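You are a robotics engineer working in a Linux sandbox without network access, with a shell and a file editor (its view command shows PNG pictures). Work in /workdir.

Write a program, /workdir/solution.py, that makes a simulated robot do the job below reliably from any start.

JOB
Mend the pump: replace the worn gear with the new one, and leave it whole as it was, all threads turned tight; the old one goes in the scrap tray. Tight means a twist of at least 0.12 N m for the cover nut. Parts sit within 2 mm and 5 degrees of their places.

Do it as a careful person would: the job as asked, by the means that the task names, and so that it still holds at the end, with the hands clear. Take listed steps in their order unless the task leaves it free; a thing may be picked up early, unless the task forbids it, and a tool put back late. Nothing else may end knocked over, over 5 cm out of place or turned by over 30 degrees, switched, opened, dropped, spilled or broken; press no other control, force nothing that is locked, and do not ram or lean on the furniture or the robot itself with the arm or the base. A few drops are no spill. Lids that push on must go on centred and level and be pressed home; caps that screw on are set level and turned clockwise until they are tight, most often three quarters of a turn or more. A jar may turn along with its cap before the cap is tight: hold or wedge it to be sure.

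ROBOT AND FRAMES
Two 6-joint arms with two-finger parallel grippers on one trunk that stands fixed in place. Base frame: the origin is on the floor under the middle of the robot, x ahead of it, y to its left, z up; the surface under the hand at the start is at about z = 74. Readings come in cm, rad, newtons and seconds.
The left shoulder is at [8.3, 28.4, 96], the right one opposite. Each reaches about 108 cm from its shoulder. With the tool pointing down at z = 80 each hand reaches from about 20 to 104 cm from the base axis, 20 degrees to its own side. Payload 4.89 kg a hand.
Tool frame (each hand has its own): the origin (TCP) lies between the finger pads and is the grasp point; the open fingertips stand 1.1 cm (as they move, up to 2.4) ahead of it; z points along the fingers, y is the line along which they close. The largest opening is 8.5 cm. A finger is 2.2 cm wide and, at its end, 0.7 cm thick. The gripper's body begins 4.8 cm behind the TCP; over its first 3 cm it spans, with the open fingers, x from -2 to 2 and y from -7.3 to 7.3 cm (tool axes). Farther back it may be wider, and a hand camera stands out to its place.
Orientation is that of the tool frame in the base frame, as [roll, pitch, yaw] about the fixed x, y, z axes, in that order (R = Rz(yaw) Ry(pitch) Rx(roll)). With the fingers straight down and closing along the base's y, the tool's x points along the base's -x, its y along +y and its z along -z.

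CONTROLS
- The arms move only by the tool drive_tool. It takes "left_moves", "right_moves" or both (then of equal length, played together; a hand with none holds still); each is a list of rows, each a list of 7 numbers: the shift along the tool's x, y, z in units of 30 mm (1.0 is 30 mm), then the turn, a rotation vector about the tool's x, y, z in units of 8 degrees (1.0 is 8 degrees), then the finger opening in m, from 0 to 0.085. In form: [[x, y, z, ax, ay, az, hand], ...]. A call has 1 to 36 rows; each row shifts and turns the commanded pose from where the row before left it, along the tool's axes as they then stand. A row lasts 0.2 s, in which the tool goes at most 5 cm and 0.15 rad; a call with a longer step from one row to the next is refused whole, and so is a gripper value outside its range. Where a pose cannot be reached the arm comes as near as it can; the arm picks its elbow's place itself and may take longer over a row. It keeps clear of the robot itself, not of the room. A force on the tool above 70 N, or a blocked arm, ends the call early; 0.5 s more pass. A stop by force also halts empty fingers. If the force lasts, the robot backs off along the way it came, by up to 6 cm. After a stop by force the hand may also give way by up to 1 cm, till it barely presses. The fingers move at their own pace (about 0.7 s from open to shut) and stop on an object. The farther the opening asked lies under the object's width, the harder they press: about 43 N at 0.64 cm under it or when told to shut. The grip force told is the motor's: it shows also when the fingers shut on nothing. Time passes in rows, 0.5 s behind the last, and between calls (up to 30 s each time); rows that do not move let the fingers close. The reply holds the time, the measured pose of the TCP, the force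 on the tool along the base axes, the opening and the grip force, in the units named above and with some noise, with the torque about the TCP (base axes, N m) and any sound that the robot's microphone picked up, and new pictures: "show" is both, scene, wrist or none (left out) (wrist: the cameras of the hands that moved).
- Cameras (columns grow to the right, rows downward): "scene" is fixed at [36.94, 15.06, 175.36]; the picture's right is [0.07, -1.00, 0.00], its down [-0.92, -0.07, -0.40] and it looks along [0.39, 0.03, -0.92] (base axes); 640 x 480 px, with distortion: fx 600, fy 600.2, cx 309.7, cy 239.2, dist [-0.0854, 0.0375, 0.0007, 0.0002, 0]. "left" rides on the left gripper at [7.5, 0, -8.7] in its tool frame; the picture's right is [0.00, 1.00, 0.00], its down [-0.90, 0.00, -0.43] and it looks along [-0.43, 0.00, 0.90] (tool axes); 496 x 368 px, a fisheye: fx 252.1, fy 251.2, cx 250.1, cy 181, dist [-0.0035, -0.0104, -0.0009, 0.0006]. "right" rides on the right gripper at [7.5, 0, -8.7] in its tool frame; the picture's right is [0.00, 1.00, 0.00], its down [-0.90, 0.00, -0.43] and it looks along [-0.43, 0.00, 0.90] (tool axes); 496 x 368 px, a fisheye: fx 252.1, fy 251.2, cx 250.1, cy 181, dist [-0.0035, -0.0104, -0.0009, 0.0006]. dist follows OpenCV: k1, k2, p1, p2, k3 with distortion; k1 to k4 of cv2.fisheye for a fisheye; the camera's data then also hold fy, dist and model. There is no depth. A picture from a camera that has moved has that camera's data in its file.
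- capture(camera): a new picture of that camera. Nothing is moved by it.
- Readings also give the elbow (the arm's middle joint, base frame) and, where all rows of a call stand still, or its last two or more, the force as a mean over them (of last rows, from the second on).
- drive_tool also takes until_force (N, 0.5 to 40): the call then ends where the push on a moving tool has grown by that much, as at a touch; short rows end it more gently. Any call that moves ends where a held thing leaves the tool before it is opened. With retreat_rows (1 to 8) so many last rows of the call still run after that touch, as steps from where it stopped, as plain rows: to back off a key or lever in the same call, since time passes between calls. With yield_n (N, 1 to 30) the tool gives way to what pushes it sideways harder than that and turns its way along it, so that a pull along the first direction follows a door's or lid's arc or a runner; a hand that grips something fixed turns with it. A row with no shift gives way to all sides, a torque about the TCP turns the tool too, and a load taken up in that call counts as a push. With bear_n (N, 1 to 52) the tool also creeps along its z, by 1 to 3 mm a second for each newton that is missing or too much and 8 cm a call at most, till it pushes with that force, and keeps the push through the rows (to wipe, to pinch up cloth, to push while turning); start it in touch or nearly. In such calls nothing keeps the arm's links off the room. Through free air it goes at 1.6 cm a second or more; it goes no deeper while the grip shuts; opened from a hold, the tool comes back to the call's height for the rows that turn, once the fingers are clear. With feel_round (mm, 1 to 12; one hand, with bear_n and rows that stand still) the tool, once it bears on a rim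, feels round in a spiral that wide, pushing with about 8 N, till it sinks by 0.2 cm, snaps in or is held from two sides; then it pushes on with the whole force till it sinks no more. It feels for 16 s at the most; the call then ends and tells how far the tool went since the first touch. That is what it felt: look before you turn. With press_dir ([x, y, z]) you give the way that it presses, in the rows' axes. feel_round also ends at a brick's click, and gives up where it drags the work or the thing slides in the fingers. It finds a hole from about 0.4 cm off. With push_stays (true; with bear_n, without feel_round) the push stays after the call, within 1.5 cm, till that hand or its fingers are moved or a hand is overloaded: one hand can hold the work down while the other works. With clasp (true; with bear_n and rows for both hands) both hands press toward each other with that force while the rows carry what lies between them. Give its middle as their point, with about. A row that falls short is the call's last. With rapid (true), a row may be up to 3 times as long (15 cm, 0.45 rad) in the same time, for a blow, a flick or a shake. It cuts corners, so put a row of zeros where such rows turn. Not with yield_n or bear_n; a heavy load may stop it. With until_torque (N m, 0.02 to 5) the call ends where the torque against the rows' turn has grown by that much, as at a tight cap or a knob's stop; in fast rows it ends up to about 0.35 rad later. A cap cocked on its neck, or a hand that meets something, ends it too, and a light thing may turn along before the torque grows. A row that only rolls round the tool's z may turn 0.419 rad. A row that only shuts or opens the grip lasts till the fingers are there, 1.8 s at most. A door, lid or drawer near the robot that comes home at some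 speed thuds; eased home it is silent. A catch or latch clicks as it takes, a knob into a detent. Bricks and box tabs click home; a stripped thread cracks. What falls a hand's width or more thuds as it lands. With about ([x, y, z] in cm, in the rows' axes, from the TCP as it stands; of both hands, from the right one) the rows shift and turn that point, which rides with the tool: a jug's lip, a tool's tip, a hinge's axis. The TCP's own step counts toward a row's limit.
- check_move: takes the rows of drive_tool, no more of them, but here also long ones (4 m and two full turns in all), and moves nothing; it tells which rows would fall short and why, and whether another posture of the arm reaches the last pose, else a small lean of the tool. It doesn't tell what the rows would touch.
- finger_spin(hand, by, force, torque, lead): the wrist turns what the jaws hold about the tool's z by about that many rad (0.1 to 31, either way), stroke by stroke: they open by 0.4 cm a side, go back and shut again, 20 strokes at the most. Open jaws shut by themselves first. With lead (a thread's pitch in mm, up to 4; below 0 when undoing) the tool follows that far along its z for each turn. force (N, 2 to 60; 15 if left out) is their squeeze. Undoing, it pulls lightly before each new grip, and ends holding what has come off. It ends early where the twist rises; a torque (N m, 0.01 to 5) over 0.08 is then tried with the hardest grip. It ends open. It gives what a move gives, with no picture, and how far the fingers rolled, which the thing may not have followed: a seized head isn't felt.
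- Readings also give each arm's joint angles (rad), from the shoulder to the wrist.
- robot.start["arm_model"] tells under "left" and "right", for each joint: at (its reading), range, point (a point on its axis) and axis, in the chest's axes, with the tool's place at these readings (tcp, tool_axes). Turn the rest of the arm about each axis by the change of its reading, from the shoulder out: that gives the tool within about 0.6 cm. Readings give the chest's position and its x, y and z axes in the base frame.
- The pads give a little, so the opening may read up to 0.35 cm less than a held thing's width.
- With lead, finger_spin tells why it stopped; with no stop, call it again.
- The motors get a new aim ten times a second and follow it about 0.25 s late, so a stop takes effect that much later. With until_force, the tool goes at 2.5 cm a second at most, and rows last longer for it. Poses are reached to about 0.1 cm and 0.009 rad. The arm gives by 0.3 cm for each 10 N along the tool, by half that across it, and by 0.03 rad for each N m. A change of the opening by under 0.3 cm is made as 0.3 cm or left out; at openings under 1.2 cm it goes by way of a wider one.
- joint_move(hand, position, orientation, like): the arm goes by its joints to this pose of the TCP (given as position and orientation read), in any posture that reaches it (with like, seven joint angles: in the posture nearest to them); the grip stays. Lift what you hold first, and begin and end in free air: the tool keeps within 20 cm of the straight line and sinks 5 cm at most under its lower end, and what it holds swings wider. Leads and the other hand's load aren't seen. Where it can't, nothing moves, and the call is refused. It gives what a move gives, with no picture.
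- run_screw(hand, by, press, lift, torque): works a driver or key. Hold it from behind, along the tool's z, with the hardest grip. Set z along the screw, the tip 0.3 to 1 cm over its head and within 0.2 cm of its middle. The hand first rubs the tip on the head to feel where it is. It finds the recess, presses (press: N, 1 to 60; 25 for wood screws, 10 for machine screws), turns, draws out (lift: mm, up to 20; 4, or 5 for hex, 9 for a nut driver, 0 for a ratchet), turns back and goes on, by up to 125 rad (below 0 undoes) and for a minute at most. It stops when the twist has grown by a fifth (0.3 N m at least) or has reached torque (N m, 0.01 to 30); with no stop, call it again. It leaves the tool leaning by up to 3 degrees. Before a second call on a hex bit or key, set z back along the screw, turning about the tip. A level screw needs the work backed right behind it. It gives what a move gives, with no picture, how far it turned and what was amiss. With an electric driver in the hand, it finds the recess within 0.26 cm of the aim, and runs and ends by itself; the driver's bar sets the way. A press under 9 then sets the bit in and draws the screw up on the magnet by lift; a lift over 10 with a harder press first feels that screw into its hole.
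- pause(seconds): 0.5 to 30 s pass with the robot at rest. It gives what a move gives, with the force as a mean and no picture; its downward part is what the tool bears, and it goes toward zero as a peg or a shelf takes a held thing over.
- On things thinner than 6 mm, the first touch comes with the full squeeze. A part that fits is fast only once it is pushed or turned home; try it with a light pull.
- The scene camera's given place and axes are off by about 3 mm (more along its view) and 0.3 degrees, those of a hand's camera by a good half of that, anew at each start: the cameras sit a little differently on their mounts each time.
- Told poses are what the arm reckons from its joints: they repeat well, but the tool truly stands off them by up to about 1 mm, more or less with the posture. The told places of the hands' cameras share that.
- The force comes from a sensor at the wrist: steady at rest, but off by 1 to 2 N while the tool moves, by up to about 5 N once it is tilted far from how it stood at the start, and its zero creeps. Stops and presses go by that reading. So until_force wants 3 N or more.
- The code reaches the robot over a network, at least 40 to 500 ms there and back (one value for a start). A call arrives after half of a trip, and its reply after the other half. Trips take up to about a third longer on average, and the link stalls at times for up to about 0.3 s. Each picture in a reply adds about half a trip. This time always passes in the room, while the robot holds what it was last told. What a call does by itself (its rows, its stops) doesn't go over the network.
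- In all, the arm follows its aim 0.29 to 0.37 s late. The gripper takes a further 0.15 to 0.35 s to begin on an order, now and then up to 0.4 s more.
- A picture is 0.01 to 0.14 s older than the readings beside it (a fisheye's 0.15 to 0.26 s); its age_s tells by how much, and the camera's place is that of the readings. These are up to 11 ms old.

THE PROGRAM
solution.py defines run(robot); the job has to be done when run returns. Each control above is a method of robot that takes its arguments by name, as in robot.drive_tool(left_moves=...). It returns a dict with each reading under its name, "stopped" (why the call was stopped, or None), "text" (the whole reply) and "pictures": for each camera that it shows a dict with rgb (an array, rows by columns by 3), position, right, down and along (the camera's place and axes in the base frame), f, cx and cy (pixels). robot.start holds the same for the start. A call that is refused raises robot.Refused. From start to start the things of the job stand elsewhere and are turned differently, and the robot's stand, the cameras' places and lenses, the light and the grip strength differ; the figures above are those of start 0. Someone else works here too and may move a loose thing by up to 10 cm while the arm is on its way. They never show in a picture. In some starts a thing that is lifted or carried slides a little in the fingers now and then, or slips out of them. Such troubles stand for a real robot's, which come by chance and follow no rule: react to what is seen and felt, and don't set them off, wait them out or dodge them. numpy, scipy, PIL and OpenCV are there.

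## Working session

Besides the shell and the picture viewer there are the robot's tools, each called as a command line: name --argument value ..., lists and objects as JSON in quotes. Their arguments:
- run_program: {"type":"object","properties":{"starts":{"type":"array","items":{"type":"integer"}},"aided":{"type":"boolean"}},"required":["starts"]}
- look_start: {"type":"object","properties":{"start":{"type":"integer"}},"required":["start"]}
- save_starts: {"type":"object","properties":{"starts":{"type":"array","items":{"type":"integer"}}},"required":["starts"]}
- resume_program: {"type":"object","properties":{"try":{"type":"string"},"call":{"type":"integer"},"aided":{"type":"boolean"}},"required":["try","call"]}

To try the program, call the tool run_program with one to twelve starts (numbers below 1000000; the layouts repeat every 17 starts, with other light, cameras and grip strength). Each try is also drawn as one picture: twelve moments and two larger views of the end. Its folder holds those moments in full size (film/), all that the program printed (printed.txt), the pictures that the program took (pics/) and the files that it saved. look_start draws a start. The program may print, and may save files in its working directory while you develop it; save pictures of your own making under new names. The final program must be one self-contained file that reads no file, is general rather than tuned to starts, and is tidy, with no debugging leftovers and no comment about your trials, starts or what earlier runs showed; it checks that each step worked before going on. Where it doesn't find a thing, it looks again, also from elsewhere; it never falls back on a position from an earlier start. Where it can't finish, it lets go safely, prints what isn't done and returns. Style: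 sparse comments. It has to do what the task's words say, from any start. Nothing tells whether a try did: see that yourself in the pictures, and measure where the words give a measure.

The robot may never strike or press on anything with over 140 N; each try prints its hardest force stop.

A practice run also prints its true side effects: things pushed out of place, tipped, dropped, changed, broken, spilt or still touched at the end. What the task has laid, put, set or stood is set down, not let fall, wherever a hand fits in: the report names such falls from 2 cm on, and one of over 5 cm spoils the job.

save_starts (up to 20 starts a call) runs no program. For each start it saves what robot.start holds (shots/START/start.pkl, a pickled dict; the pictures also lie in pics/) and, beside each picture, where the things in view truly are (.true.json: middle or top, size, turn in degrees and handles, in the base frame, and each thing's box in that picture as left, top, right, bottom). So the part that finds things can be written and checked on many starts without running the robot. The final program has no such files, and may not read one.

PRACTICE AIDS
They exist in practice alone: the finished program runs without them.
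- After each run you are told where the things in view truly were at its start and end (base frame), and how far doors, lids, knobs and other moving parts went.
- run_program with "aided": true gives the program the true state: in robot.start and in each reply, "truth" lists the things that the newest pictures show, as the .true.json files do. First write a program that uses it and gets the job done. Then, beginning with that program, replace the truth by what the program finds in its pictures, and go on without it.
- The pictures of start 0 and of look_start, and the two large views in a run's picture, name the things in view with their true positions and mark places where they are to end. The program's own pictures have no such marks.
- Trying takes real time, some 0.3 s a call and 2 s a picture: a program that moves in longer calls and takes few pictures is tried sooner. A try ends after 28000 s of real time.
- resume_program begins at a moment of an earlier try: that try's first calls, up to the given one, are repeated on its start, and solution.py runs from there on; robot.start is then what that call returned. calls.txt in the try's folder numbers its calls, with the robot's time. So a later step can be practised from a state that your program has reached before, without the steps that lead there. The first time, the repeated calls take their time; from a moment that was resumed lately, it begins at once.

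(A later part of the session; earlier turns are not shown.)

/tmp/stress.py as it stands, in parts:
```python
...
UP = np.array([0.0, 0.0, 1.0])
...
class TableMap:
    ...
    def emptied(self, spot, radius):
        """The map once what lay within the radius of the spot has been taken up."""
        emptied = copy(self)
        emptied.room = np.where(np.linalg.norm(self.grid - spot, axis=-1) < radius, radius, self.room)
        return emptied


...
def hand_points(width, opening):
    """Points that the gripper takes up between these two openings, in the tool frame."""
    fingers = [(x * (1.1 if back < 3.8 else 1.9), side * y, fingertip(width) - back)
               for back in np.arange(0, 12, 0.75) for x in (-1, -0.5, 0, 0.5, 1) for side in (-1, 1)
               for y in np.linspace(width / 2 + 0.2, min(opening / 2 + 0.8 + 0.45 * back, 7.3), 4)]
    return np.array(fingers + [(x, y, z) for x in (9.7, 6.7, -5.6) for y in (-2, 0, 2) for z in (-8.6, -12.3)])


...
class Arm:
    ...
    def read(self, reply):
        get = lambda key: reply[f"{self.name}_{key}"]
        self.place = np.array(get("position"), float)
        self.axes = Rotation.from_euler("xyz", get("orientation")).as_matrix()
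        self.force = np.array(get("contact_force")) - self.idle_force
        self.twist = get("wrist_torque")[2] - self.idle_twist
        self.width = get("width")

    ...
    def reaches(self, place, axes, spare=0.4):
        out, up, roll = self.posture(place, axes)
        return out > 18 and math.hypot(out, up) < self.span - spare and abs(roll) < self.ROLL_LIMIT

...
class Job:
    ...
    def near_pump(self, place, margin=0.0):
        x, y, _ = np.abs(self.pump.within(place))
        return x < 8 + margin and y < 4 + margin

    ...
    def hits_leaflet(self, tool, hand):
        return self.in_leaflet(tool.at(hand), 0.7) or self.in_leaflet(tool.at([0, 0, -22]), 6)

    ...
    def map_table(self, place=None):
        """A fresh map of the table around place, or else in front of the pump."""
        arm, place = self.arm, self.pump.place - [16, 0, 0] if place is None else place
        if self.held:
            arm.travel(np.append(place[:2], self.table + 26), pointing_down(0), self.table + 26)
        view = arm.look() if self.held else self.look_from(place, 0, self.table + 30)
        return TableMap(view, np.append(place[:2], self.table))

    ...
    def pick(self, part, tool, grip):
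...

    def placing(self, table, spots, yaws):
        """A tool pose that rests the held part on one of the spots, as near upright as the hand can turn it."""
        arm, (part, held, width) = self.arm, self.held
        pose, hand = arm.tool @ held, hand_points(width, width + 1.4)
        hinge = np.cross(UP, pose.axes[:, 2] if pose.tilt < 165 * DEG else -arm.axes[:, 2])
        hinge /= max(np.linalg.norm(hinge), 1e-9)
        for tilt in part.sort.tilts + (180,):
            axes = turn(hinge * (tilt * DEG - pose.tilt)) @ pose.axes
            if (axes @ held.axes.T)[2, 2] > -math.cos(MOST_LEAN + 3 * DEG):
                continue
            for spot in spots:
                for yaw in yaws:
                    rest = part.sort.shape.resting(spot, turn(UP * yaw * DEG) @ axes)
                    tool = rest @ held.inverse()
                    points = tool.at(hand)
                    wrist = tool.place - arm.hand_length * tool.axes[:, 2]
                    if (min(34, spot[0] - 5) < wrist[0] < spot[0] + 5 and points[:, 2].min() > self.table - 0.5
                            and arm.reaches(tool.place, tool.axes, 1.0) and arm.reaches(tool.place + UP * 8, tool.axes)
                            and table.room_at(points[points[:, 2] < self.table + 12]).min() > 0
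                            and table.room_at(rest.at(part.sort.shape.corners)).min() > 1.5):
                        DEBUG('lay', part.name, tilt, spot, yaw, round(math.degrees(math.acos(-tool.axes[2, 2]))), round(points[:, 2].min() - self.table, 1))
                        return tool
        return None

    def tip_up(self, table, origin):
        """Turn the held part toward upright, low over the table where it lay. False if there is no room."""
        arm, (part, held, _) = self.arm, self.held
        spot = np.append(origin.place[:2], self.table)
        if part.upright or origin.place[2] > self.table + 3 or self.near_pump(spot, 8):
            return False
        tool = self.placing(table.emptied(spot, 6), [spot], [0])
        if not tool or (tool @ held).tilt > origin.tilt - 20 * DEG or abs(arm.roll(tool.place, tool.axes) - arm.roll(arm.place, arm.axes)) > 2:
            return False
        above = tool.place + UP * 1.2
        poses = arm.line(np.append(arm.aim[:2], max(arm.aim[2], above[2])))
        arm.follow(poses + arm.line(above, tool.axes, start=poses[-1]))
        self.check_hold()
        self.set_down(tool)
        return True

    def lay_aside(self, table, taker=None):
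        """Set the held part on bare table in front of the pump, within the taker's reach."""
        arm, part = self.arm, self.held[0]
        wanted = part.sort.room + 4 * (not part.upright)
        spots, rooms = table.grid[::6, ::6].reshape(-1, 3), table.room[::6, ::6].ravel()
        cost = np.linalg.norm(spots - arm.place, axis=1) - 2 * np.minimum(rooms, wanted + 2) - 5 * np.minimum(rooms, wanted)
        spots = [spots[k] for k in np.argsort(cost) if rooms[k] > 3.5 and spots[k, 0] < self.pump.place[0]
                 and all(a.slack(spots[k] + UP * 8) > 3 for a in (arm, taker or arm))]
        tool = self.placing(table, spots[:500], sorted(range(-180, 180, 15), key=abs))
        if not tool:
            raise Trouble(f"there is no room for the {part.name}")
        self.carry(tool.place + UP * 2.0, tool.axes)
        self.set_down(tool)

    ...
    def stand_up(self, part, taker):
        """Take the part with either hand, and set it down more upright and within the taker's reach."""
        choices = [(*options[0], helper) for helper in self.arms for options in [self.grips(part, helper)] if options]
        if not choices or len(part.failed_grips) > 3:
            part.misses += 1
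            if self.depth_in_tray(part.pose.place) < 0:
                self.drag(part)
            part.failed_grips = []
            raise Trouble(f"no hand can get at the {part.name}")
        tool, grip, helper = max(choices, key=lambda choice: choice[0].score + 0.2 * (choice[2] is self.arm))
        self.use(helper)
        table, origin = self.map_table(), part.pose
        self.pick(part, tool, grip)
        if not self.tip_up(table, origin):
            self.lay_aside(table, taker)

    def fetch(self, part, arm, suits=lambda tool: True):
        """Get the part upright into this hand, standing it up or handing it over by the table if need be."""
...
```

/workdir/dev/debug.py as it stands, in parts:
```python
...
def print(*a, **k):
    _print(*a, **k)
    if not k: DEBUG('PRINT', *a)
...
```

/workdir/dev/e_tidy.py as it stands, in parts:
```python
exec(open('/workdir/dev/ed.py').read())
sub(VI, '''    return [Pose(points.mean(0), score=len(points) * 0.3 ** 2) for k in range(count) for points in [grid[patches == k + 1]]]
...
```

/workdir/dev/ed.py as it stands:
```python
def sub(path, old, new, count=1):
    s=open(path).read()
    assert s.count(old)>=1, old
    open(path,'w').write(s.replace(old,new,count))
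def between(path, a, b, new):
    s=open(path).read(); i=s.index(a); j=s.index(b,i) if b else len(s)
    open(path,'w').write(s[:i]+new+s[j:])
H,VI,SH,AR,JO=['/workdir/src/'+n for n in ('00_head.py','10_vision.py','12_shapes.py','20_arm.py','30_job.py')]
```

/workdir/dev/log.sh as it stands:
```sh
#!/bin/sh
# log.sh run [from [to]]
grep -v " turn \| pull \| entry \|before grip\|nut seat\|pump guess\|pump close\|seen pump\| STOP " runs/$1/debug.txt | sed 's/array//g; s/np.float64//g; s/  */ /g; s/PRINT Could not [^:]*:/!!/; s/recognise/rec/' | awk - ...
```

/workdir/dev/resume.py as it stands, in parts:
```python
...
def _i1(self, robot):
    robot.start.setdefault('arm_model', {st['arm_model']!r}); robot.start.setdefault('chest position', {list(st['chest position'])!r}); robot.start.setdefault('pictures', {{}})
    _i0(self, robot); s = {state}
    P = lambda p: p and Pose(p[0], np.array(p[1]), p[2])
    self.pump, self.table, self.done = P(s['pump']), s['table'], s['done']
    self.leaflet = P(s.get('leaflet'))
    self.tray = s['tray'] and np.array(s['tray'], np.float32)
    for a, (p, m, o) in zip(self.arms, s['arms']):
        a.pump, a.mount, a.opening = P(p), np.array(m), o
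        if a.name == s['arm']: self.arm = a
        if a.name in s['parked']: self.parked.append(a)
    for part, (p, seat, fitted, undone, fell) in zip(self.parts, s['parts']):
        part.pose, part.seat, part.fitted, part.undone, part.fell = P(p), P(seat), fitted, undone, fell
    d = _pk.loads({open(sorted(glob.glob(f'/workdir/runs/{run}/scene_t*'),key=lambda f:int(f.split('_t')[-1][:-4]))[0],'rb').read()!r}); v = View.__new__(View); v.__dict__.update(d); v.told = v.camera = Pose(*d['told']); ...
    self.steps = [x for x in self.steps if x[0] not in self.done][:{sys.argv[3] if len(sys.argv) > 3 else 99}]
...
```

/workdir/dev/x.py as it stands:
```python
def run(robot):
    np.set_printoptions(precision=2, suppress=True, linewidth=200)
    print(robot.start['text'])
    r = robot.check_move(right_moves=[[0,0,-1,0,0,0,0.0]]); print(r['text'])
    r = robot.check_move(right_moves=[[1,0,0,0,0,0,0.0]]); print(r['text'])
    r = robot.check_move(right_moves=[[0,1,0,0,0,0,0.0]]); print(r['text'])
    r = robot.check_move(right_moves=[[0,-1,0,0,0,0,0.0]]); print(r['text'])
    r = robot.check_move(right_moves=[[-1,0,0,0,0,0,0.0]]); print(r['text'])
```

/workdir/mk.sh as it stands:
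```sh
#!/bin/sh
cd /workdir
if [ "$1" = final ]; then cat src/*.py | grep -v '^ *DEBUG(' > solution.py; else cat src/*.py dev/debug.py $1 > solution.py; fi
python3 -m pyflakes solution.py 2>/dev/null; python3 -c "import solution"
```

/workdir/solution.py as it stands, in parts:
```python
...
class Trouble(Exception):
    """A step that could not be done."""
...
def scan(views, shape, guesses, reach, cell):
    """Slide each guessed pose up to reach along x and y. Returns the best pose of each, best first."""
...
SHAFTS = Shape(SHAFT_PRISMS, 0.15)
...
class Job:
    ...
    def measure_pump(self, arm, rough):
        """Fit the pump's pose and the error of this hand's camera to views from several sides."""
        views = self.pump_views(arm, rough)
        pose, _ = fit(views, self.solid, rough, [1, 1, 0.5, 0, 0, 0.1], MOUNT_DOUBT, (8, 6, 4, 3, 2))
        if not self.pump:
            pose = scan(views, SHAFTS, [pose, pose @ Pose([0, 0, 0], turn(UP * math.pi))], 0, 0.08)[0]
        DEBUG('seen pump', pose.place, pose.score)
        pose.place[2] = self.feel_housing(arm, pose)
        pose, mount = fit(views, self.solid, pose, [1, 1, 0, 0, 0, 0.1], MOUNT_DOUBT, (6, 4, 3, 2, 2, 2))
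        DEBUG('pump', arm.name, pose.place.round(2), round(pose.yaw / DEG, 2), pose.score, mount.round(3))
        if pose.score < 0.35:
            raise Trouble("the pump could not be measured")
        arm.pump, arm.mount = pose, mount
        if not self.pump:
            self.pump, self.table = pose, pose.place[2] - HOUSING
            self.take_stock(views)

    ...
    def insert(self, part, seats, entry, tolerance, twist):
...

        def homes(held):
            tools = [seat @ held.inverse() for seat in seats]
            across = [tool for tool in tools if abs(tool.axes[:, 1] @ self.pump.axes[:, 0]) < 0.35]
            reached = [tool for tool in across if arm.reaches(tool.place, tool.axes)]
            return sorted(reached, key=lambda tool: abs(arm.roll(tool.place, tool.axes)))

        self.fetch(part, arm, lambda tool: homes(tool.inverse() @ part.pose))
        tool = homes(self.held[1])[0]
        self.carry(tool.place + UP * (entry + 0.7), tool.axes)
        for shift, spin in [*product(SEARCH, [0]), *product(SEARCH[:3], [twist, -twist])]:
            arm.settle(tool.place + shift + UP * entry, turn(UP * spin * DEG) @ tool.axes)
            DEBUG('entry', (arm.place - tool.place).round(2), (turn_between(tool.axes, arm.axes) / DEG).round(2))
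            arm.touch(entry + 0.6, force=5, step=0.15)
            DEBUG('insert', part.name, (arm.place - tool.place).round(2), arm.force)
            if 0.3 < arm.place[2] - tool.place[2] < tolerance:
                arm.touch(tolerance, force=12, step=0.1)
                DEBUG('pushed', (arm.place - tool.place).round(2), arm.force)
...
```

View /workdir/v/a.png

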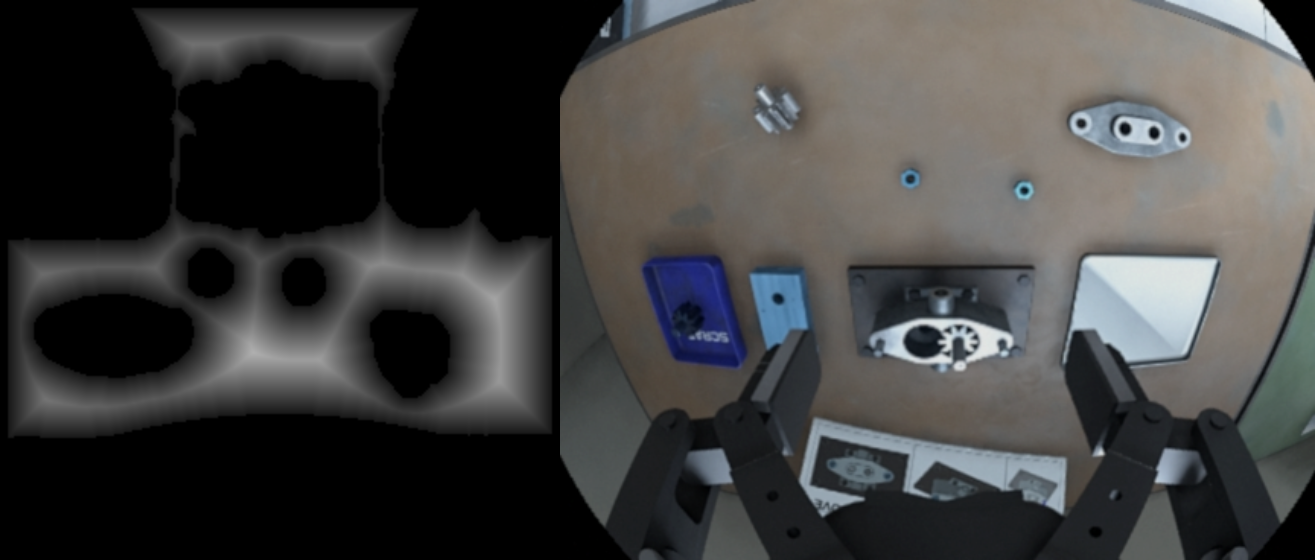

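```bash
cd /workdir && cp -r src src_v6 && cat > dev/e2.py <<'EOF'
exec(open('/workdir/dev/ed.py').read())
sub(SH, '''    return np.array(fingers + [(x, y, z) for x in (9.7, 6.7, -5.6) for y in (-2, 0, 2) for z in (-8.6, -12.3)])
''', '''    body = list(product((9.7, 6.7, -5.6), (-2, 0, 2), (-8.6, -12.3)))
    return np.array(fingers + body + [(-5, 0, -17), (5, 0, -17)])
''')
sub(JO, '''                    if (min(34, spot[0] - 5) < wrist[0] < spot[0] + 5 and points[:, 2].min() > self.table - 0.5
                            and arm.reaches(tool.place, tool.axes, 1.0) and arm.reaches(tool.place + UP * 8, tool.axes)
''', '''                    if (min(34, spot[0] - 5) < wrist[0] < spot[0] + outward and points[:, 2].min() > self.table - 0.5
                            and arm.reaches(tool.place, tool.axes, 1.0) and arm.reaches(tool.place + UP * 8, tool.axes)
                            and not self.hits_leaflet(tool, hand)
''')
sub(JO, '''    def placing(self, table, spots, yaws):
        """A tool pose that rests the held part on one of the spots, as near upright as the hand can turn it."""
''', '''    def placing(self, table, spots, yaws, outward):
        """A tool pose that rests the held part on one of the spots, as near upright as the hand can turn it.

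        The wrist stays clear of the trunk, and at most outward beyond the spot.
        """
''')
between(JO, '''    def tip_up(self''', '''        if not tool or (tool @ held)''', '''    def tip_up(self, table, origin):
        """Turn the held part toward upright, low over the table where it lay. False if there is no room."""
        arm, (part, held, _) = self.arm, self.held
        spot = np.append(origin.place[:2], self.table)
        tool = self.placing(table.emptied(spot, 6), [spot], sorted(range(-60, 61, 20), key=abs), 20)
''')
sub(JO, '''sorted(range(-180, 180, 15), key=abs))''', '''sorted(range(-180, 180, 15), key=abs), 5)''')
sub(JO, '''        table, origin = self.map_table(), part.pose
        self.pick(part, tool, grip)
        if not self.tip_up(table, origin):
''', '''        table, origin = self.map_table(), part.pose
        lies_free = not part.upright and origin.place[2] < self.table + 3 and not self.near_pump(origin.place, 8)
        around = lies_free and self.map_table(origin.place)
        self.pick(part, tool, grip)
        if not (around and self.tip_up(around, origin)):
''')
sub(JO, '''        arm, (part, held, _) = self.arm, self.held
        spot = np.append(origin''', '''        arm, held = self.arm, self.held[1]
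        spot = np.append(origin''')
sub(JO, '''        above = tool.place + UP * 1.2
''', '''        above = tool.place + UP * 1.5
''')
EOF
python3 dev/e2.py && ./mk.sh final && python3 dev/lint.py; awk 'length>120 {print FNR": "$0}' solution.py; python3 dev/resume.py 037_start76 483.2 1 && ./mk.sh dev/x.py; cat dev/stress.py
```

```text
unused global run
undefined set()
call 194 t 483.2


import random as _rd
_J = {'job': None, 'left': {}, 'rd': None}
_init = Job.__init__
def _i(self, robot):
    _init(self, robot); _J['job'] = self; _J['rd'] = _rd.Random(SEED + int(np.asarray(robot.start['pictures']['scene']['rgb']).sum()) % 100000)
Job.__init__ = _i
_follow = Arm.follow
def _f(self, poses, free=True, **o):
    job, rd = _J['job'], _J['rd']
    if job and job.held and job.arm is self and 'until_force' not in o and len(poses) > 4 and free:
        part, held, width = job.held
        key = (part.name, len(job.done))
        near = [k for k, p in enumerate(poses) if job.near_pump(p[0], 2.5) or (part is job.worn and job.tray is not None and job.depth_in_tray(p[0]) > -3 and rd.random() < .15)]
        if near and _J['left'].setdefault(key, DROPS.get(part.name, 0)) > 0:
            _J['left'][key] -= 1
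            track = [(self.aim,)] + list(poses)
            moving = [k for k in near if np.linalg.norm((track[k + 1][0] - track[k][0])[:2]) > 0.5] or near
            k = rd.choice(moving if rd.random() < .8 else near); share = rd.random()
            last = (track[k][0] + (poses[k][0] - track[k][0]) * share, poses[k][1], poses[k][2])
            _follow(self, poses[:k] + [last])
            if self.width > width - 0.5:
                self.grip(min(width + 2.5, 8.5)); self.move(self.aim + UP * 0.01); self.width = 0
                tr = self.robot.capture(camera='scene').get('truth') or []
                tr += self.robot.capture(camera=self.name).get('truth') or []
                DEBUG('DROP', part.name, job.pump.within((self.tool @ held).place).round(1), '->', sorted({(tuple(job.pump.within(np.array(t['centre'])).round(1).tolist()), t.get('tilt')) for t in tr if part.name in t['name'] and 'centre' in t}, key=str))
            return 'dropped'
    return _follow(self, poses, free, **o)
Arm.follow = _f
```

resume_program --try "037_start76" --call 194

```text
start 76: the program ran to its end; ended at 625 s after 47 calls; force stops 0; side effects: none; picture: runs/038_start76/film.png
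truly, at the start (base frame, cm): long drive gear middle [63.5, 26.8, 80.1], turned -90.0 degrees; new gear middle [49.9, 10.6, 77.1], turned 54.0 degrees; pump cover middle [63.5, 25.0, 81.2], turned -90.0 degrees; cover nut middle [63.5, 31.4, 81.7], turned -90.0 degrees; cover nut middle [63.5, 18.6, 81.7], turned -90.0 degrees; worn gear middle [63.5, 23.2, 79.1], turned -72.0 degrees; scrap tray top [63.5, -8.5, 74.4], turned -90.0 degrees; wooden gear block middle [63.5, 6.0, 75.1], turned -90.0 degrees; scrap tray middle [63.5, -8.5, 75.5], turned -90.0 degrees; steel parts tray middle [64.0, 51.5, 74.7], turned -90.0 degrees
truly, at the end (base frame, cm): long drive gear middle [63.5, 26.8, 80.1], turned -90.0 degrees; new gear middle [63.5, 23.2, 79.1], turned 2.0 degrees; pump cover middle [41.0, 45.6, 75.0], turned -90.0 degrees; cover nut middle [48.5, 33.5, 74.5], turned -2.0 degrees; cover nut middle [47.4, 21.9, 74.5], turned -28.0 degrees; worn gear middle [63.5, -8.5, 77.5], turned -108.0 degrees; scrap tray top [63.5, -8.5, 74.4], turned -90.0 degrees; lid middle [29.1, -83.9, 88.1], turned 177.0 degrees; steel parts tray middle [64.0, 51.5, 74.7], turned -90.0 degrees
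The pump is mended.
```

```bash
cd /workdir && dev/log.sh 038_start76
```

```text
 483.2 STEP fit the new gear
 488.6 drive 0.2 0.7018594741821289 [ 1.81 0.01 -1.5 ]
 494.3 rec new gear [(0.05, ([42.46, 9.9 , 78.36]), 90, -58.7)]
 520.8 changes [(([38.4, 9.2]), 44.9), (([40.8, 45.6]), 94.2), (([57.5, 8.4]), 123.3), (([47.3, 22.5]), 7.9), (([48.3, 33.9]), 8.1), (([63.2, -8.2]), 
 528.0 rec new gear [((0.4), ([39.23, 8.81, 76.53]), 43, -133.8)]
 569.0 gripped new gear 4.28 [ 0.02 -0.02 0.02] [ 1. -0.7 -0.3] lean 5 pitch 40
 570.8 lay new gear 0 [39.23 8.81 74.08] 0 40 1.0
 576.5 set down True [-0.09 -0.08 0.16]
 586.1 rec new gear [((0.53), ([39.11, 8.74, 76.83]), 0, 1.4)]
 595.3 gripped new gear 1.4 [-0.03 0.05 0.02] [ 0. -1.6 0.6] lean 0 pitch 0
 611.0 insert new gear [ 0.01 -0.03 0.29] [ 0.1 -0.2 -1.7]
 620.0 on seat new gear 0.67 [-0.06 0. 0.06] 20.3
 625.2 PRINT The pump is mended.
```

```bash
cd /workdir && ./mk.sh
```

```text
(no output)
```

run_program --starts '[80,81,82,83,84,85,86,87,88,89,90,91]'

```text
start 80: the program ran to its end; ended at 577 s after 263 calls; force stops 0; side effects: none; picture: runs/039_start80/film.png
truly, at the start (base frame, cm): long drive gear middle [78.5, 21.8, 80.1], turned -90.0 degrees; new gear middle [68.2, 9.5, 77.1], turned -43.0 degrees; pump cover middle [78.5, 20.0, 81.2], turned -90.0 degrees; cover nut middle [78.5, 26.4, 81.7], turned -90.0 degrees; cover nut middle [78.5, 13.6, 81.7], turned -90.0 degrees; worn gear middle [78.5, 18.2, 79.1], turned -72.0 degrees; scrap tray top [78.5, -13.5, 74.4], turned -90.0 degrees; scrap tray middle [78.5, -13.5, 75.5], turned -90.0 degrees; wooden gear block middle [78.5, 1.0, 75.1], turned -90.0 degrees; steel parts tray middle [79.0, 46.5, 74.7],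 turned -90.0 degrees
truly, at the end (base frame, cm): long drive gear middle [78.5, 21.8, 80.1], turned -90.0 degrees; new gear middle [78.5, 18.2, 79.1], turned -109.0 degrees; pump cover middle [78.5, 20.0, 81.2], turned -90.0 degrees; cover nut middle [78.5, 26.4, 81.7], turned 77.0 degrees; cover nut middle [78.5, 13.6, 81.7], turned 17.0 degrees; worn gear middle [77.9, -12.8, 77.5], turned -107.0 degrees; scrap tray top [78.5, -13.5, 74.4], turned -90.0 degrees
The pump is mended.

start 81: the program ran to its end; ended at 713 s after 309 calls; force stops 0; side effects: none; picture: runs/039_start81/film.png
truly, at the start (base frame, cm): long drive gear middle [73.5, 6.8, 80.1], turned -90.0 degrees; new gear middle [63.4, 3.0, 77.1], turned 149.0 degrees; pump cover middle [73.5, 5.0, 81.2], turned -90.0 degrees; cover nut middle [73.5, 11.4, 81.7], turned -90.0 degrees; cover nut middle [73.5, -1.4, 81.7], turned -90.0 degrees; worn gear middle [73.5, 3.2, 79.1], turned -72.0 degrees; scrap tray top [73.5, -28.5, 74.4], turned -90.0 degrees; scrap tray middle [73.5, -28.5, 75.5], turned -90.0 degrees; steel parts tray middle [74.0, 31.5, 74.7], turned -90.0 degrees; wooden gear block middle [73.5, -14.0, 75.1], turned -90.0 degrees
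truly, at the end (base frame, cm): long drive gear middle [73.5, 6.8, 80.1], turned -90.0 degrees; new gear middle [73.5, 3.2, 79.1], turned 72.0 degrees; pump cover middle [73.5, 5.0, 81.2], turned -90.0 degrees; cover nut middle [73.5, 11.4, 81.7], turned 79.0 degrees; cover nut middle [73.5, -1.4, 81.7], turned -101.0 degrees; worn gear middle [73.3, -28.3, 77.5], turned -36.0 degrees; scrap tray top [73.5, -28.5, 74.4], turned -90.0 degrees
Could not fit the new gear yet: the new gear has moved.
The pump is mended.

start 82: the program ran to its end; ended at 659 s after 296 calls; force stops 0; side effects: none; picture: runs/039_start82/film.png
truly, at the start (base frame, cm): long drive gear middle [63.5, 26.8, 80.1], turned -90.0 degrees; new gear middle [74.3, 21.7, 77.1], turned -73.0 degrees; pump cover middle [63.5, 25.0, 81.2], turned -90.0 degrees; cover nut middle [63.5, 31.4, 81.7], turned -90.0 degrees; cover nut middle [63.5, 18.6, 81.7], turned -90.0 degrees; worn gear middle [63.5, 23.2, 79.1], turned -72.0 degrees; scrap tray top [63.5, -8.5, 74.4], turned -90.0 degrees; scrap tray middle [63.5, -8.5, 75.5], turned -90.0 degrees; wooden gear block middle [63.5, 6.0, 75.1], turned -90.0 degrees; steel parts tray middle [64.0, 51.5, 74.7], turned -90.0 degrees
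truly, at the end (base frame, cm): long drive gear middle [63.5, 26.8, 80.1], turned -90.0 degrees; new gear middle [63.5, 23.2, 79.1], turned -145.0 degrees; pump cover middle [63.5, 25.0, 81.2], turned -90.0 degrees; cover nut middle [63.5, 31.4, 81.7], turned -164.0 degrees; cover nut middle [63.5, 18.6, 81.7], turned 77.0 degrees; worn gear middle [63.5, -8.5, 77.5], turned -103.0 degrees; scrap tray top [63.5, -8.5, 74.4], turned -90.0 degrees; lid middle [29.1, -83.9, 88.1], turned 177.0 degrees; steel parts tray middle [64.0, 51.5, 74.7], turned -90.0 degrees
Could not tighten the first nut yet: the cover nut slipped out of the fingers.
The pump is mended.

start 83: the program ran to its end; ended at 678 s after 289 calls; force stops 0; side effects: none; picture: runs/039_start83/film.png
truly, at the start (base frame, cm): long drive gear middle [83.5, 16.8, 80.1], turned -90.0 degrees; new gear middle [76.3, 9.6, 77.1], turned -1.0 degrees; pump cover middle [83.5, 15.0, 81.2], turned -90.0 degrees; cover nut middle [83.5, 21.4, 81.7], turned -90.0 degrees; cover nut middle [83.5, 8.6, 81.7], turned -90.0 degrees; worn gear middle [83.5, 13.2, 79.1], turned -72.0 degrees; scrap tray top [83.5, -18.5, 74.4], turned -90.0 degrees
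truly, at the end (base frame, cm): long drive gear middle [83.5, 16.8, 80.1], turned -90.0 degrees; new gear middle [83.5, 13.2, 79.1], turned -72.0 degrees; pump cover middle [83.5, 15.0, 81.2], turned -90.0 degrees; cover nut middle [83.5, 21.4, 81.7], turned 78.0 degrees; cover nut middle [83.5, 8.6, 81.7], turned 78.0 degrees; worn gear middle [83.4, -18.5, 77.5], turned -72.0 degrees; scrap tray top [83.5, -18.5, 74.4], turned -90.0 degrees
The pump is mended.

start 84: the program ran to its end; ended at 818 s after 333 calls; force stops 0; side effects: none; picture: runs/039_start84/film.png
truly, at the start (base frame, cm): long drive gear middle [83.5, 1.8, 80.1], turned -90.0 degrees; new gear middle [95.2, 13.8, 76.2], turned -29.0 degrees; pump cover middle [83.5, 0.0, 81.2], turned -90.0 degrees; cover nut middle [83.5, 6.4, 81.7], turned -90.0 degrees; cover nut middle [83.5, -6.4, 81.7], turned -90.0 degrees; worn gear middle [83.5, -1.8, 79.1], turned -72.0 degrees; scrap tray top [83.5, -33.5, 74.4], turned -90.0 degrees; steel parts tray middle [84.0, 26.5, 74.7], turned -90.0 degrees; scrap tray middle [83.5, -33.5, 75.5], turned -90.0 degrees
truly, at the end (base frame, cm): long drive gear middle [83.5, 1.8, 80.1], turned -89.0 degrees; new gear middle [83.5, -1.8, 79.1], turned -109.0 degrees; pump cover middle [83.5, 0.0, 81.2], turned -90.0 degrees; cover nut middle [83.5, 6.4, 81.7], turned 76.0 degrees; cover nut middle [83.5, -6.4, 81.7], turned 138.0 degrees; worn gear middle [83.5, -33.7, 77.5], turned -108.0 degrees; scrap tray top [83.5, -33.5, 74.4], turned -90.0 degrees
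The pump is mended.

start 85: the program ran to its end; ended at 618 s after 267 calls; force stops 0; side effects: none; picture: runs/039_start85/film.png
truly, at the start (base frame, cm): long drive gear middle [73.5, 26.8, 80.1], turned -90.0 degrees; new gear middle [83.6, 19.8, 77.1], turned -50.0 degrees; pump cover middle [73.5, 25.0, 81.2], turned -90.0 degrees; cover nut middle [73.5, 31.4, 81.7], turned -90.0 degrees; cover nut middle [73.5, 18.6, 81.7], turned -90.0 degrees; worn gear middle [73.5, 23.2, 79.1], turned -72.0 degrees; scrap tray top [73.5, -8.5, 74.4], turned -90.0 degrees; scrap tray middle [73.5, -8.5, 75.5], turned -90.0 degrees; wooden gear block middle [73.5, 6.0, 75.1], turned -90.0 degrees; steel parts tray middle [74.0, 51.5, 74.7], turned -90.0 degrees
truly, at the end (base frame, cm): long drive gear middle [73.5, 26.8, 80.1], turned -90.0 degrees; new gear middle [73.5, 23.2, 79.1], turned -144.0 degrees; pump cover middle [73.6, 25.0, 81.2], turned -90.0 degrees; cover nut middle [73.5, 31.4, 81.7], turned 71.0 degrees; cover nut middle [73.5, 18.6, 81.7], turned 78.0 degrees; worn gear middle [73.5, -8.5, 77.5], turned -107.0 degrees; scrap tray top [73.5, -8.5, 74.4], turned -90.0 degrees; lid middle [39.1, -83.9, 88.1], turned 177.0 degrees; lid middle [25.3, -84.0, 88.1], turned 180.0 degrees
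The pump is mended.

start 86: the program ran to its end; ended at 612 s after 263 calls; force stops 0; side effects: none; picture: runs/039_start86/film.png
truly, at the start (base frame, cm): long drive gear middle [68.5, 31.8, 80.1], turned -90.0 degrees; new gear middle [80.9, 22.2, 77.1], turned 35.0 degrees; pump cover middle [68.5, 30.0, 81.2], turned -90.0 degrees; cover nut middle [68.5, 36.4, 81.7], turned -90.0 degrees; cover nut middle [68.5, 23.6, 81.7], turned -90.0 degrees; worn gear middle [68.5, 28.2, 79.1], turned -72.0 degrees; scrap tray top [68.5, -3.5, 74.4], turned -90.0 degrees; scrap tray middle [68.5, -3.5, 75.5], turned -90.0 degrees; steel parts tray middle [69.0, 56.5, 74.7], turned -90.0 degrees; wooden gear block middle [68.5, 11.0, 75.1], turned -90.0 degrees
truly, at the end (base frame, cm): long drive gear middle [68.5, 31.8, 80.1], turned -90.0 degrees; new gear middle [68.5, 28.2, 79.1], turned -36.0 degrees; pump cover middle [68.5, 30.0, 81.2], turned -90.0 degrees; cover nut middle [68.5, 36.4, 81.7], turned 76.0 degrees; cover nut middle [68.5, 23.6, 81.7], turned 138.0 degrees; worn gear middle [68.5, -3.5, 77.5], turned -107.0 degrees; scrap tray top [68.5, -3.5, 74.4], turned -90.0 degrees; lid middle [34.1, -78.9, 88.1], turned 177.0 degrees; lid middle [20.3, -79.0, 88.1], turned 180.0 degrees
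The pump is mended.

start 87: the program ran to its end; ended at 671 s after 265 calls; force stops 0; side effects: none; picture: runs/039_start87/film.png
truly, at the start (base frame, cm): long drive gear middle [73.5, -13.2, 80.1], turned -90.0 degrees; new gear middle [81.0, -14.7, 77.1], turned 57.0 degrees; pump cover middle [73.5, -15.0, 81.2], turned -90.0 degrees; cover nut middle [73.5, -8.6, 81.7], turned -90.0 degrees; cover nut middle [73.5, -21.4, 81.7], turned -90.0 degrees; worn gear middle [73.5, -16.8, 79.1], turned -72.0 degrees; scrap tray top [73.5, -48.5, 74.4], turned -90.0 degrees; steel parts tray middle [74.0, 11.5, 74.7], turned -90.0 degrees; scrap tray middle [73.5, -48.5, 75.5], turned -90.0 degrees; wooden gear block middle [73.5, -34.0, 75.1], turned -90.0 degrees
truly, at the end (base frame, cm): long drive gear middle [73.5, -13.2, 80.1], turned -90.0 degrees; new gear middle [73.5, -16.8, 79.1], turned 144.0 degrees; pump cover middle [73.5, -15.0, 81.2], turned -90.0 degrees; cover nut middle [73.5, -8.6, 81.7], turned 77.0 degrees; cover nut middle [73.5, -21.4, 81.7], turned 136.0 degrees; worn gear middle [73.6, -48.5, 77.5], turned -107.0 degrees; scrap tray top [73.5, -48.5, 74.4], turned -90.0 degrees
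The pump is mended.

start 88: the program ran to its end; ended at 607 s after 267 calls; force stops 0; side effects: none; picture: runs/039_start88/film.png
truly, at the start (base frame, cm): long drive gear middle [58.5, 21.8, 80.1], turned -90.0 degrees; new gear middle [43.5, 18.0, 77.1], turned 42.0 degrees; pump cover middle [58.5, 20.0, 81.2], turned -90.0 degrees; cover nut middle [58.5, 26.4, 81.7], turned -90.0 degrees; cover nut middle [58.5, 13.6, 81.7], turned -90.0 degrees; worn gear middle [58.5, 18.2, 79.1], turned -72.0 degrees; scrap tray top [58.5, -13.5, 74.4], turned -90.0 degrees; steel parts tray middle [59.0, 46.5, 74.7], turned -90.0 degrees; scrap tray middle [58.5, -13.5, 75.5], turned -90.0 degrees; wooden gear block middle [58.5, 1.0, 75.1], turned -90.0 degrees; leaflet middle [90.1, 30.1, 87.3], turned -69.0 degrees
truly, at the end (base frame, cm): long drive gear middle [58.5, 21.8, 80.1], turned -90.0 degrees; new gear middle [58.5, 18.2, 79.1], turned -37.0 degrees; pump cover middle [58.6, 20.0, 81.2], turned -90.0 degrees; cover nut middle [58.5, 26.4, 81.7], turned 16.0 degrees; cover nut middle [58.5, 13.6, 81.7], turned -163.0 degrees; worn gear middle [58.7, -13.6, 77.5], turned -107.0 degrees; scrap tray top [58.5, -13.5, 74.4], turned -90.0 degrees; steel parts tray middle [59.0, 46.5, 74.7], turned -90.0 degrees
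The pump is mended.

start 89: the program ran to its end; ended at 610 s after 274 calls; force stops 0; side effects: none; picture: runs/039_start89/film.png
truly, at the start (base frame, cm): long drive gear middle [88.5, -8.2, 80.1], turned -90.0 degrees; new gear middle [75.7, -10.3, 77.1], turned 150.0 degrees; pump cover middle [88.5, -10.0, 81.2], turned -90.0 degrees; cover nut middle [88.5, -3.6, 81.7], turned -90.0 degrees; cover nut middle [88.5, -16.4, 81.7], turned -90.0 degrees; worn gear middle [88.5, -11.8, 79.1], turned -72.0 degrees; scrap tray top [88.5, -43.5, 74.4], turned -90.0 degrees
truly, at the end (base frame, cm): long drive gear middle [88.5, -8.2, 80.1], turned -90.0 degrees; new gear middle [88.5, -11.8, 79.1], turned -145.0 degrees; pump cover middle [88.6, -10.0, 81.2], turned -90.0 degrees; cover nut middle [88.5, -3.6, 81.7], turned 75.0 degrees; cover nut middle [88.5, -16.4, 81.7], turned 137.0 degrees; worn gear middle [88.6, -43.6, 77.5], turned -104.0 degrees; scrap tray top [88.5, -43.5, 74.4], turned -90.0 degrees
The pump is mended.

start 90: the program ran to its end; ended at 820 s after 321 calls; force stops 0; side effects: none; picture: runs/039_start90/film.png
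truly, at the start (base frame, cm): long drive gear middle [58.5, 21.8, 80.1], turned -90.0 degrees; new gear middle [45.4, 11.6, 76.2], turned 40.0 degrees; pump cover middle [58.5, 20.0, 81.2], turned -90.0 degrees; cover nut middle [58.5, 26.4, 81.7], turned -90.0 degrees; cover nut middle [58.5, 13.6, 81.7], turned -90.0 degrees; worn gear middle [58.5, 18.2, 79.1], turned -72.0 degrees; scrap tray top [58.5, -13.5, 74.4], turned -90.0 degrees; scrap tray middle [58.5, -13.5, 75.5], turned -90.0 degrees; wooden gear block middle [49.7, 1.6, 75.1], turned -83.0 degrees; steel parts tray middle [59.0, 46.5, 74.7], turned -90.0 degrees; leaflet middle [81.9, 26.7, 87.3], turned -84.0 degrees
truly, at the end (base frame, cm): long drive gear middle [58.5, 21.8, 80.1], turned -90.0 degrees; new gear middle [58.5, 18.2, 79.1], turned -144.0 degrees; pump cover middle [58.5, 20.0, 81.2], turned -90.0 degrees; cover nut middle [58.5, 26.4, 81.7], turned 74.0 degrees; cover nut middle [58.5, 13.6, 81.7], turned -163.0 degrees; worn gear middle [58.5, -13.6, 77.5], turned -107.0 degrees; scrap tray top [58.5, -13.5, 74.4], turned -90.0 degrees; steel parts tray middle [59.0, 46.5, 74.7], turned -90.0 degrees
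Could not take off the cover yet: the cover slipped out of the fingers.
Could not fit the cover yet: the cover slipped out of the fingers.
The pump is mended.

start 91: the program ran to its end; ended at 659 s after 265 calls; force stops 0; side effects: none; picture: runs/039_start91/film.png
truly, at the start (base frame, cm): long drive gear middle [78.5, 1.8, 80.1], turned -90.0 degrees; new gear middle [74.0, -11.9, 77.1], turned 48.0 degrees; pump cover middle [78.5, 0.0, 81.2], turned -90.0 degrees; cover nut middle [78.5, 6.4, 81.7], turned -90.0 degrees; cover nut middle [78.5, -6.4, 81.7], turned -90.0 degrees; worn gear middle [78.5, -1.8, 79.1], turned -72.0 degrees; scrap tray top [78.5, -33.5, 74.4], turned -90.0 degrees; steel parts tray middle [79.0, 26.5, 74.7], turned -90.0 degrees; scrap tray middle [78.5, -33.5, 75.5], turned -90.0 degrees; wooden gear block middle [78.5, -19.0, 75.1], turned -90.0 degrees
truly, at the end (base frame, cm): long drive gear middle [78.5, 1.8, 80.1], turned -90.0 degrees; new gear middle [78.5, -1.8, 79.1], turned 144.0 degrees; pump cover middle [78.5, 0.0, 81.2], turned -90.0 degrees; cover nut middle [78.5, 6.4, 81.7], turned 76.0 degrees; cover nut middle [78.5, -6.4, 81.7], turned 139.0 degrees; worn gear middle [78.6, -33.3, 77.5], turned -108.0 degrees; scrap tray top [78.5, -33.5, 74.4], turned -90.0 degrees
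The pump is mended.
```

```bash
cd /workdir; for r in runs/039_* runs/037_*; do echo -n "$(basename $r): "; python3 - $r <<'EOF'
import sys,re
L=open(sys.argv[1]+'/debug.txt').read().replace('np.float64','').split('\n')
rec=[float(m.group(1)) for l in L for m in [re.search(r'recognise .*?\[\(+([\d.]+)',l)] if m]
seat=[(l.split('on seat ')[1]) for l in L if 'on seat' in l]
seat=[re.sub(r'\s+',' ',s.split('[')[0].split()[-1]+'/'+s.split('[')[1].split(']')[0].split()[-1]) for s in seat][:3]
tw=[];last=None
for l in L:
    if ' turn ' in l: last=l
    if 'STEP tighten the second' in l or 'STEP see the' in l: tw.append(last.split(']')[-1].split()[0])
ins=[l.split('[')[1].split(']')[0].split()[-1] for l in L if ' insert ' in l]
print('rec<.4',[r for r in rec if r<.4][:5],'seat',seat,'twist',tw,'ins',ins,'stops',[l[:70] for l in L if 'STOP ' in l and 'turn' not in l and 'torque' not in l and 'left the' not in l][:2])
EOF
done | cut -c1-220
```

```text
039_start80: rec<.4 [] seat ['0.67/0.02', '0.82/-0.02'] twist ['0.22', '0.25'] ins ['-0.03', '-0.06'] stops []
039_start81: rec<.4 [0.14, 0.13, 0.23] seat ['0.01/2.71', '0.67/0.08', '0.82/0.03'] twist ['0.22', '0.23'] ins ['0.1', '-0.07'] stops []
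039_start82: rec<.4 [] seat ['0.67/0.06', '0.86/0.07'] twist ['0.22', '0.24'] ins ['0.03', '-0.02'] stops []
039_start83: rec<.4 [] seat ['0.68/0.08', '0.81/0.05'] twist ['0.22', '0.22'] ins ['0.2', '-0.03'] stops []
039_start84: rec<.4 [0.36, 0.38] seat ['0.69/0.09', '0.83/0.03'] twist ['0.22', '0.22'] ins ['0.15', '1.78', '-0.04'] stops []
039_start85: rec<.4 [] seat ['0.6/0.09', '0.83/0.06'] twist ['0.24', '0.22'] ins ['-0.07', '0.01'] stops []
039_start86: rec<.4 [] seat ['0.62/-0.01', '0.82/0.01'] twist ['0.24', '0.22'] ins ['0.06', '-0.05'] stops []
039_start87: rec<.4 [] seat ['0.69/-0.02', '0.79/-0.01'] twist ['0.22', '0.27'] ins ['-0.12', '-0.08'] stops []
039_start88: rec<.4 [] seat ['0.7/0.03', '0.79/0.03'] twist ['0.23', '0.25'] ins ['-0.', '0.01'] stops []
039_start89: rec<.4 [] seat ['0.68/0.', '0.85/0.05'] twist ['0.23', '0.24'] ins ['2.91', '2.87', '1.3', '0.34'] stops []
039_start90: rec<.4 [] seat ['0.83/0.02', '0.67/-0.', '0.83/0.01'] twist ['0.24', '0.23'] ins ['-0.04', '-0.06'] stops []
039_start91: rec<.4 [] seat ['0.65/0.01', '0.82/-0.02'] twist ['0.22', '0.22'] ins ['0.06', '-0.05'] stops []
037_start68: rec<.4 [] seat ['0.66/0.07', '0.82/0.02'] twist ['0.24', '0.22'] ins ['0.08', '0.59'] stops []
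037_start69: rec<.4 [0.19] seat ['0.69/-0.01', '0.79/-0.02'] twist ['0.25', '0.22'] ins ['0.03', '-0.07'] stops []
037_start70: rec<.4 [] seat ['0.65/0.09', '0.82/0.03'] twist ['0.24', '0.22'] ins ['-0.03', '-0.04'] stops []
037_start71: rec<.4 [] seat ['0.68/0.03', '0.8/0.01'] twist ['0.23', '0.24'] ins ['-0.01', '-0.04'] stops []
037_start72: rec<.4 [] seat ['0.69/0.06', '0.79/0.03'] twist ['0.29', '0.22'] ins ['2.83', '1.35', '-0.12'] stops []
037_start73: rec<.4 [] seat ['0.69/0.03', '0.81/0.04'] twist ['0.22', '0.26'] ins ['0.12', '-0.06'] stops []
037_start74: rec<.4 [] seat ['0.71/-0.06', '0.81/-0.03'] twist ['0.22', '0.23'] ins ['-0.04', '-0.08'] stops []
037_start75: rec<.4 [] seat ['0.69/0.03', '0.81/0.02'] twist ['0.22', '0.25'] ins ['0.09', '0.53'] stops []
037_start76: rec<.4 [0.1, 0.22, 0.06, 0.39, 0.06] seat ['0.06/3.9', '0.08/2.66', '0.1/3.93'] twist [] ins [] stops []
037_start77: rec<.4 [] seat ['0.69/0.06', '0.79/0.05'] twist ['0.22', '0.25'] ins ['-0.05', '-0.'] stops []
037_start78: rec<.4 [] seat ['0.68/-0.', '0.75/0.'] twist ['0.24', '0.28'] ins ['-0.06', '-0.07'] stops []
037_start79: rec<.4 [] seat ['0.67/0.03', '0.82/0.23'] twist ['0.22', '0.22', '0.22', '0.22'] ins ['-0.01', '-0.03'] stops []
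```

```bash
cd /workdir && cat > dev/e3.py <<'EOF'
exec(open('/workdir/dev/ed.py').read())
sub(JO, '''        tool = homes(self.held[1])[0]
''', '''        tool = next(iter(homes(self.held[1])), None)
        if not tool:
            raise Trouble(f"the hand cannot turn the {part.name} to its seat")
''')
sub(JO, '''        if not self.pump:
            pose = scan(views, SHAFTS''', '''        if not self.survey:
            pose = scan(views, SHAFTS''')
sub(JO, '''        if not self.pump:
            self.pump, self.table = pose''', '''        if not self.survey:
            self.pump, self.table = pose''')
EOF
python3 dev/e3.py && sed -i "s/self.first_scene = v$/self.first_scene = v; self.survey = [v]/" dev/resume.py && ./mk.sh final && python3 dev/lint.py; awk 'length>120 {print FNR": "$0}' solution.py; grep -n "#" solution.py; grep -n "^\s*$" -A1 solution.py | grep -c . ; tail -5 solution.py; rm -rf src_v7; cp -r src src_v7; md5sum solution.py
```

```text
unused global run
undefined set()
426:# The pump's frame: origin in the middle of the housing's top, x toward the drive gear.
449:# The shaft's edges count threefold: they tell a gear from other ribbed or square things.
494:# A sort of part: its whole shape and what shows of it in its seat, the ways it rests on a level
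495:# and askew, the tilts by which it can be stood up, its radius and area in a picture, the bare
496:# table that it is given when laid down, and its grips, plainest first.
725:        # The rest of the swing is made at the end that is nearer to the robot.
797:    # Hands
860:    # Looking
1100:    # Picking up and setting down
1316:    # Threads
1418:    # The steps
1521:        # A gap of the new gear has to meet a tooth of the drive gear.
557
            job.park(job.arm)
    except (Trouble, robot.Refused) as trouble:
        print(f"Could not draw back: {trouble}.")
    missing = [step[0] for step in job.steps if step[0] not in job.done]
    print("Not done: " + "; ".join(missing) + "." if missing else "The pump is mended.")
1fd2d81c0bc99688cd51ddd3a7925345  solution.py
```

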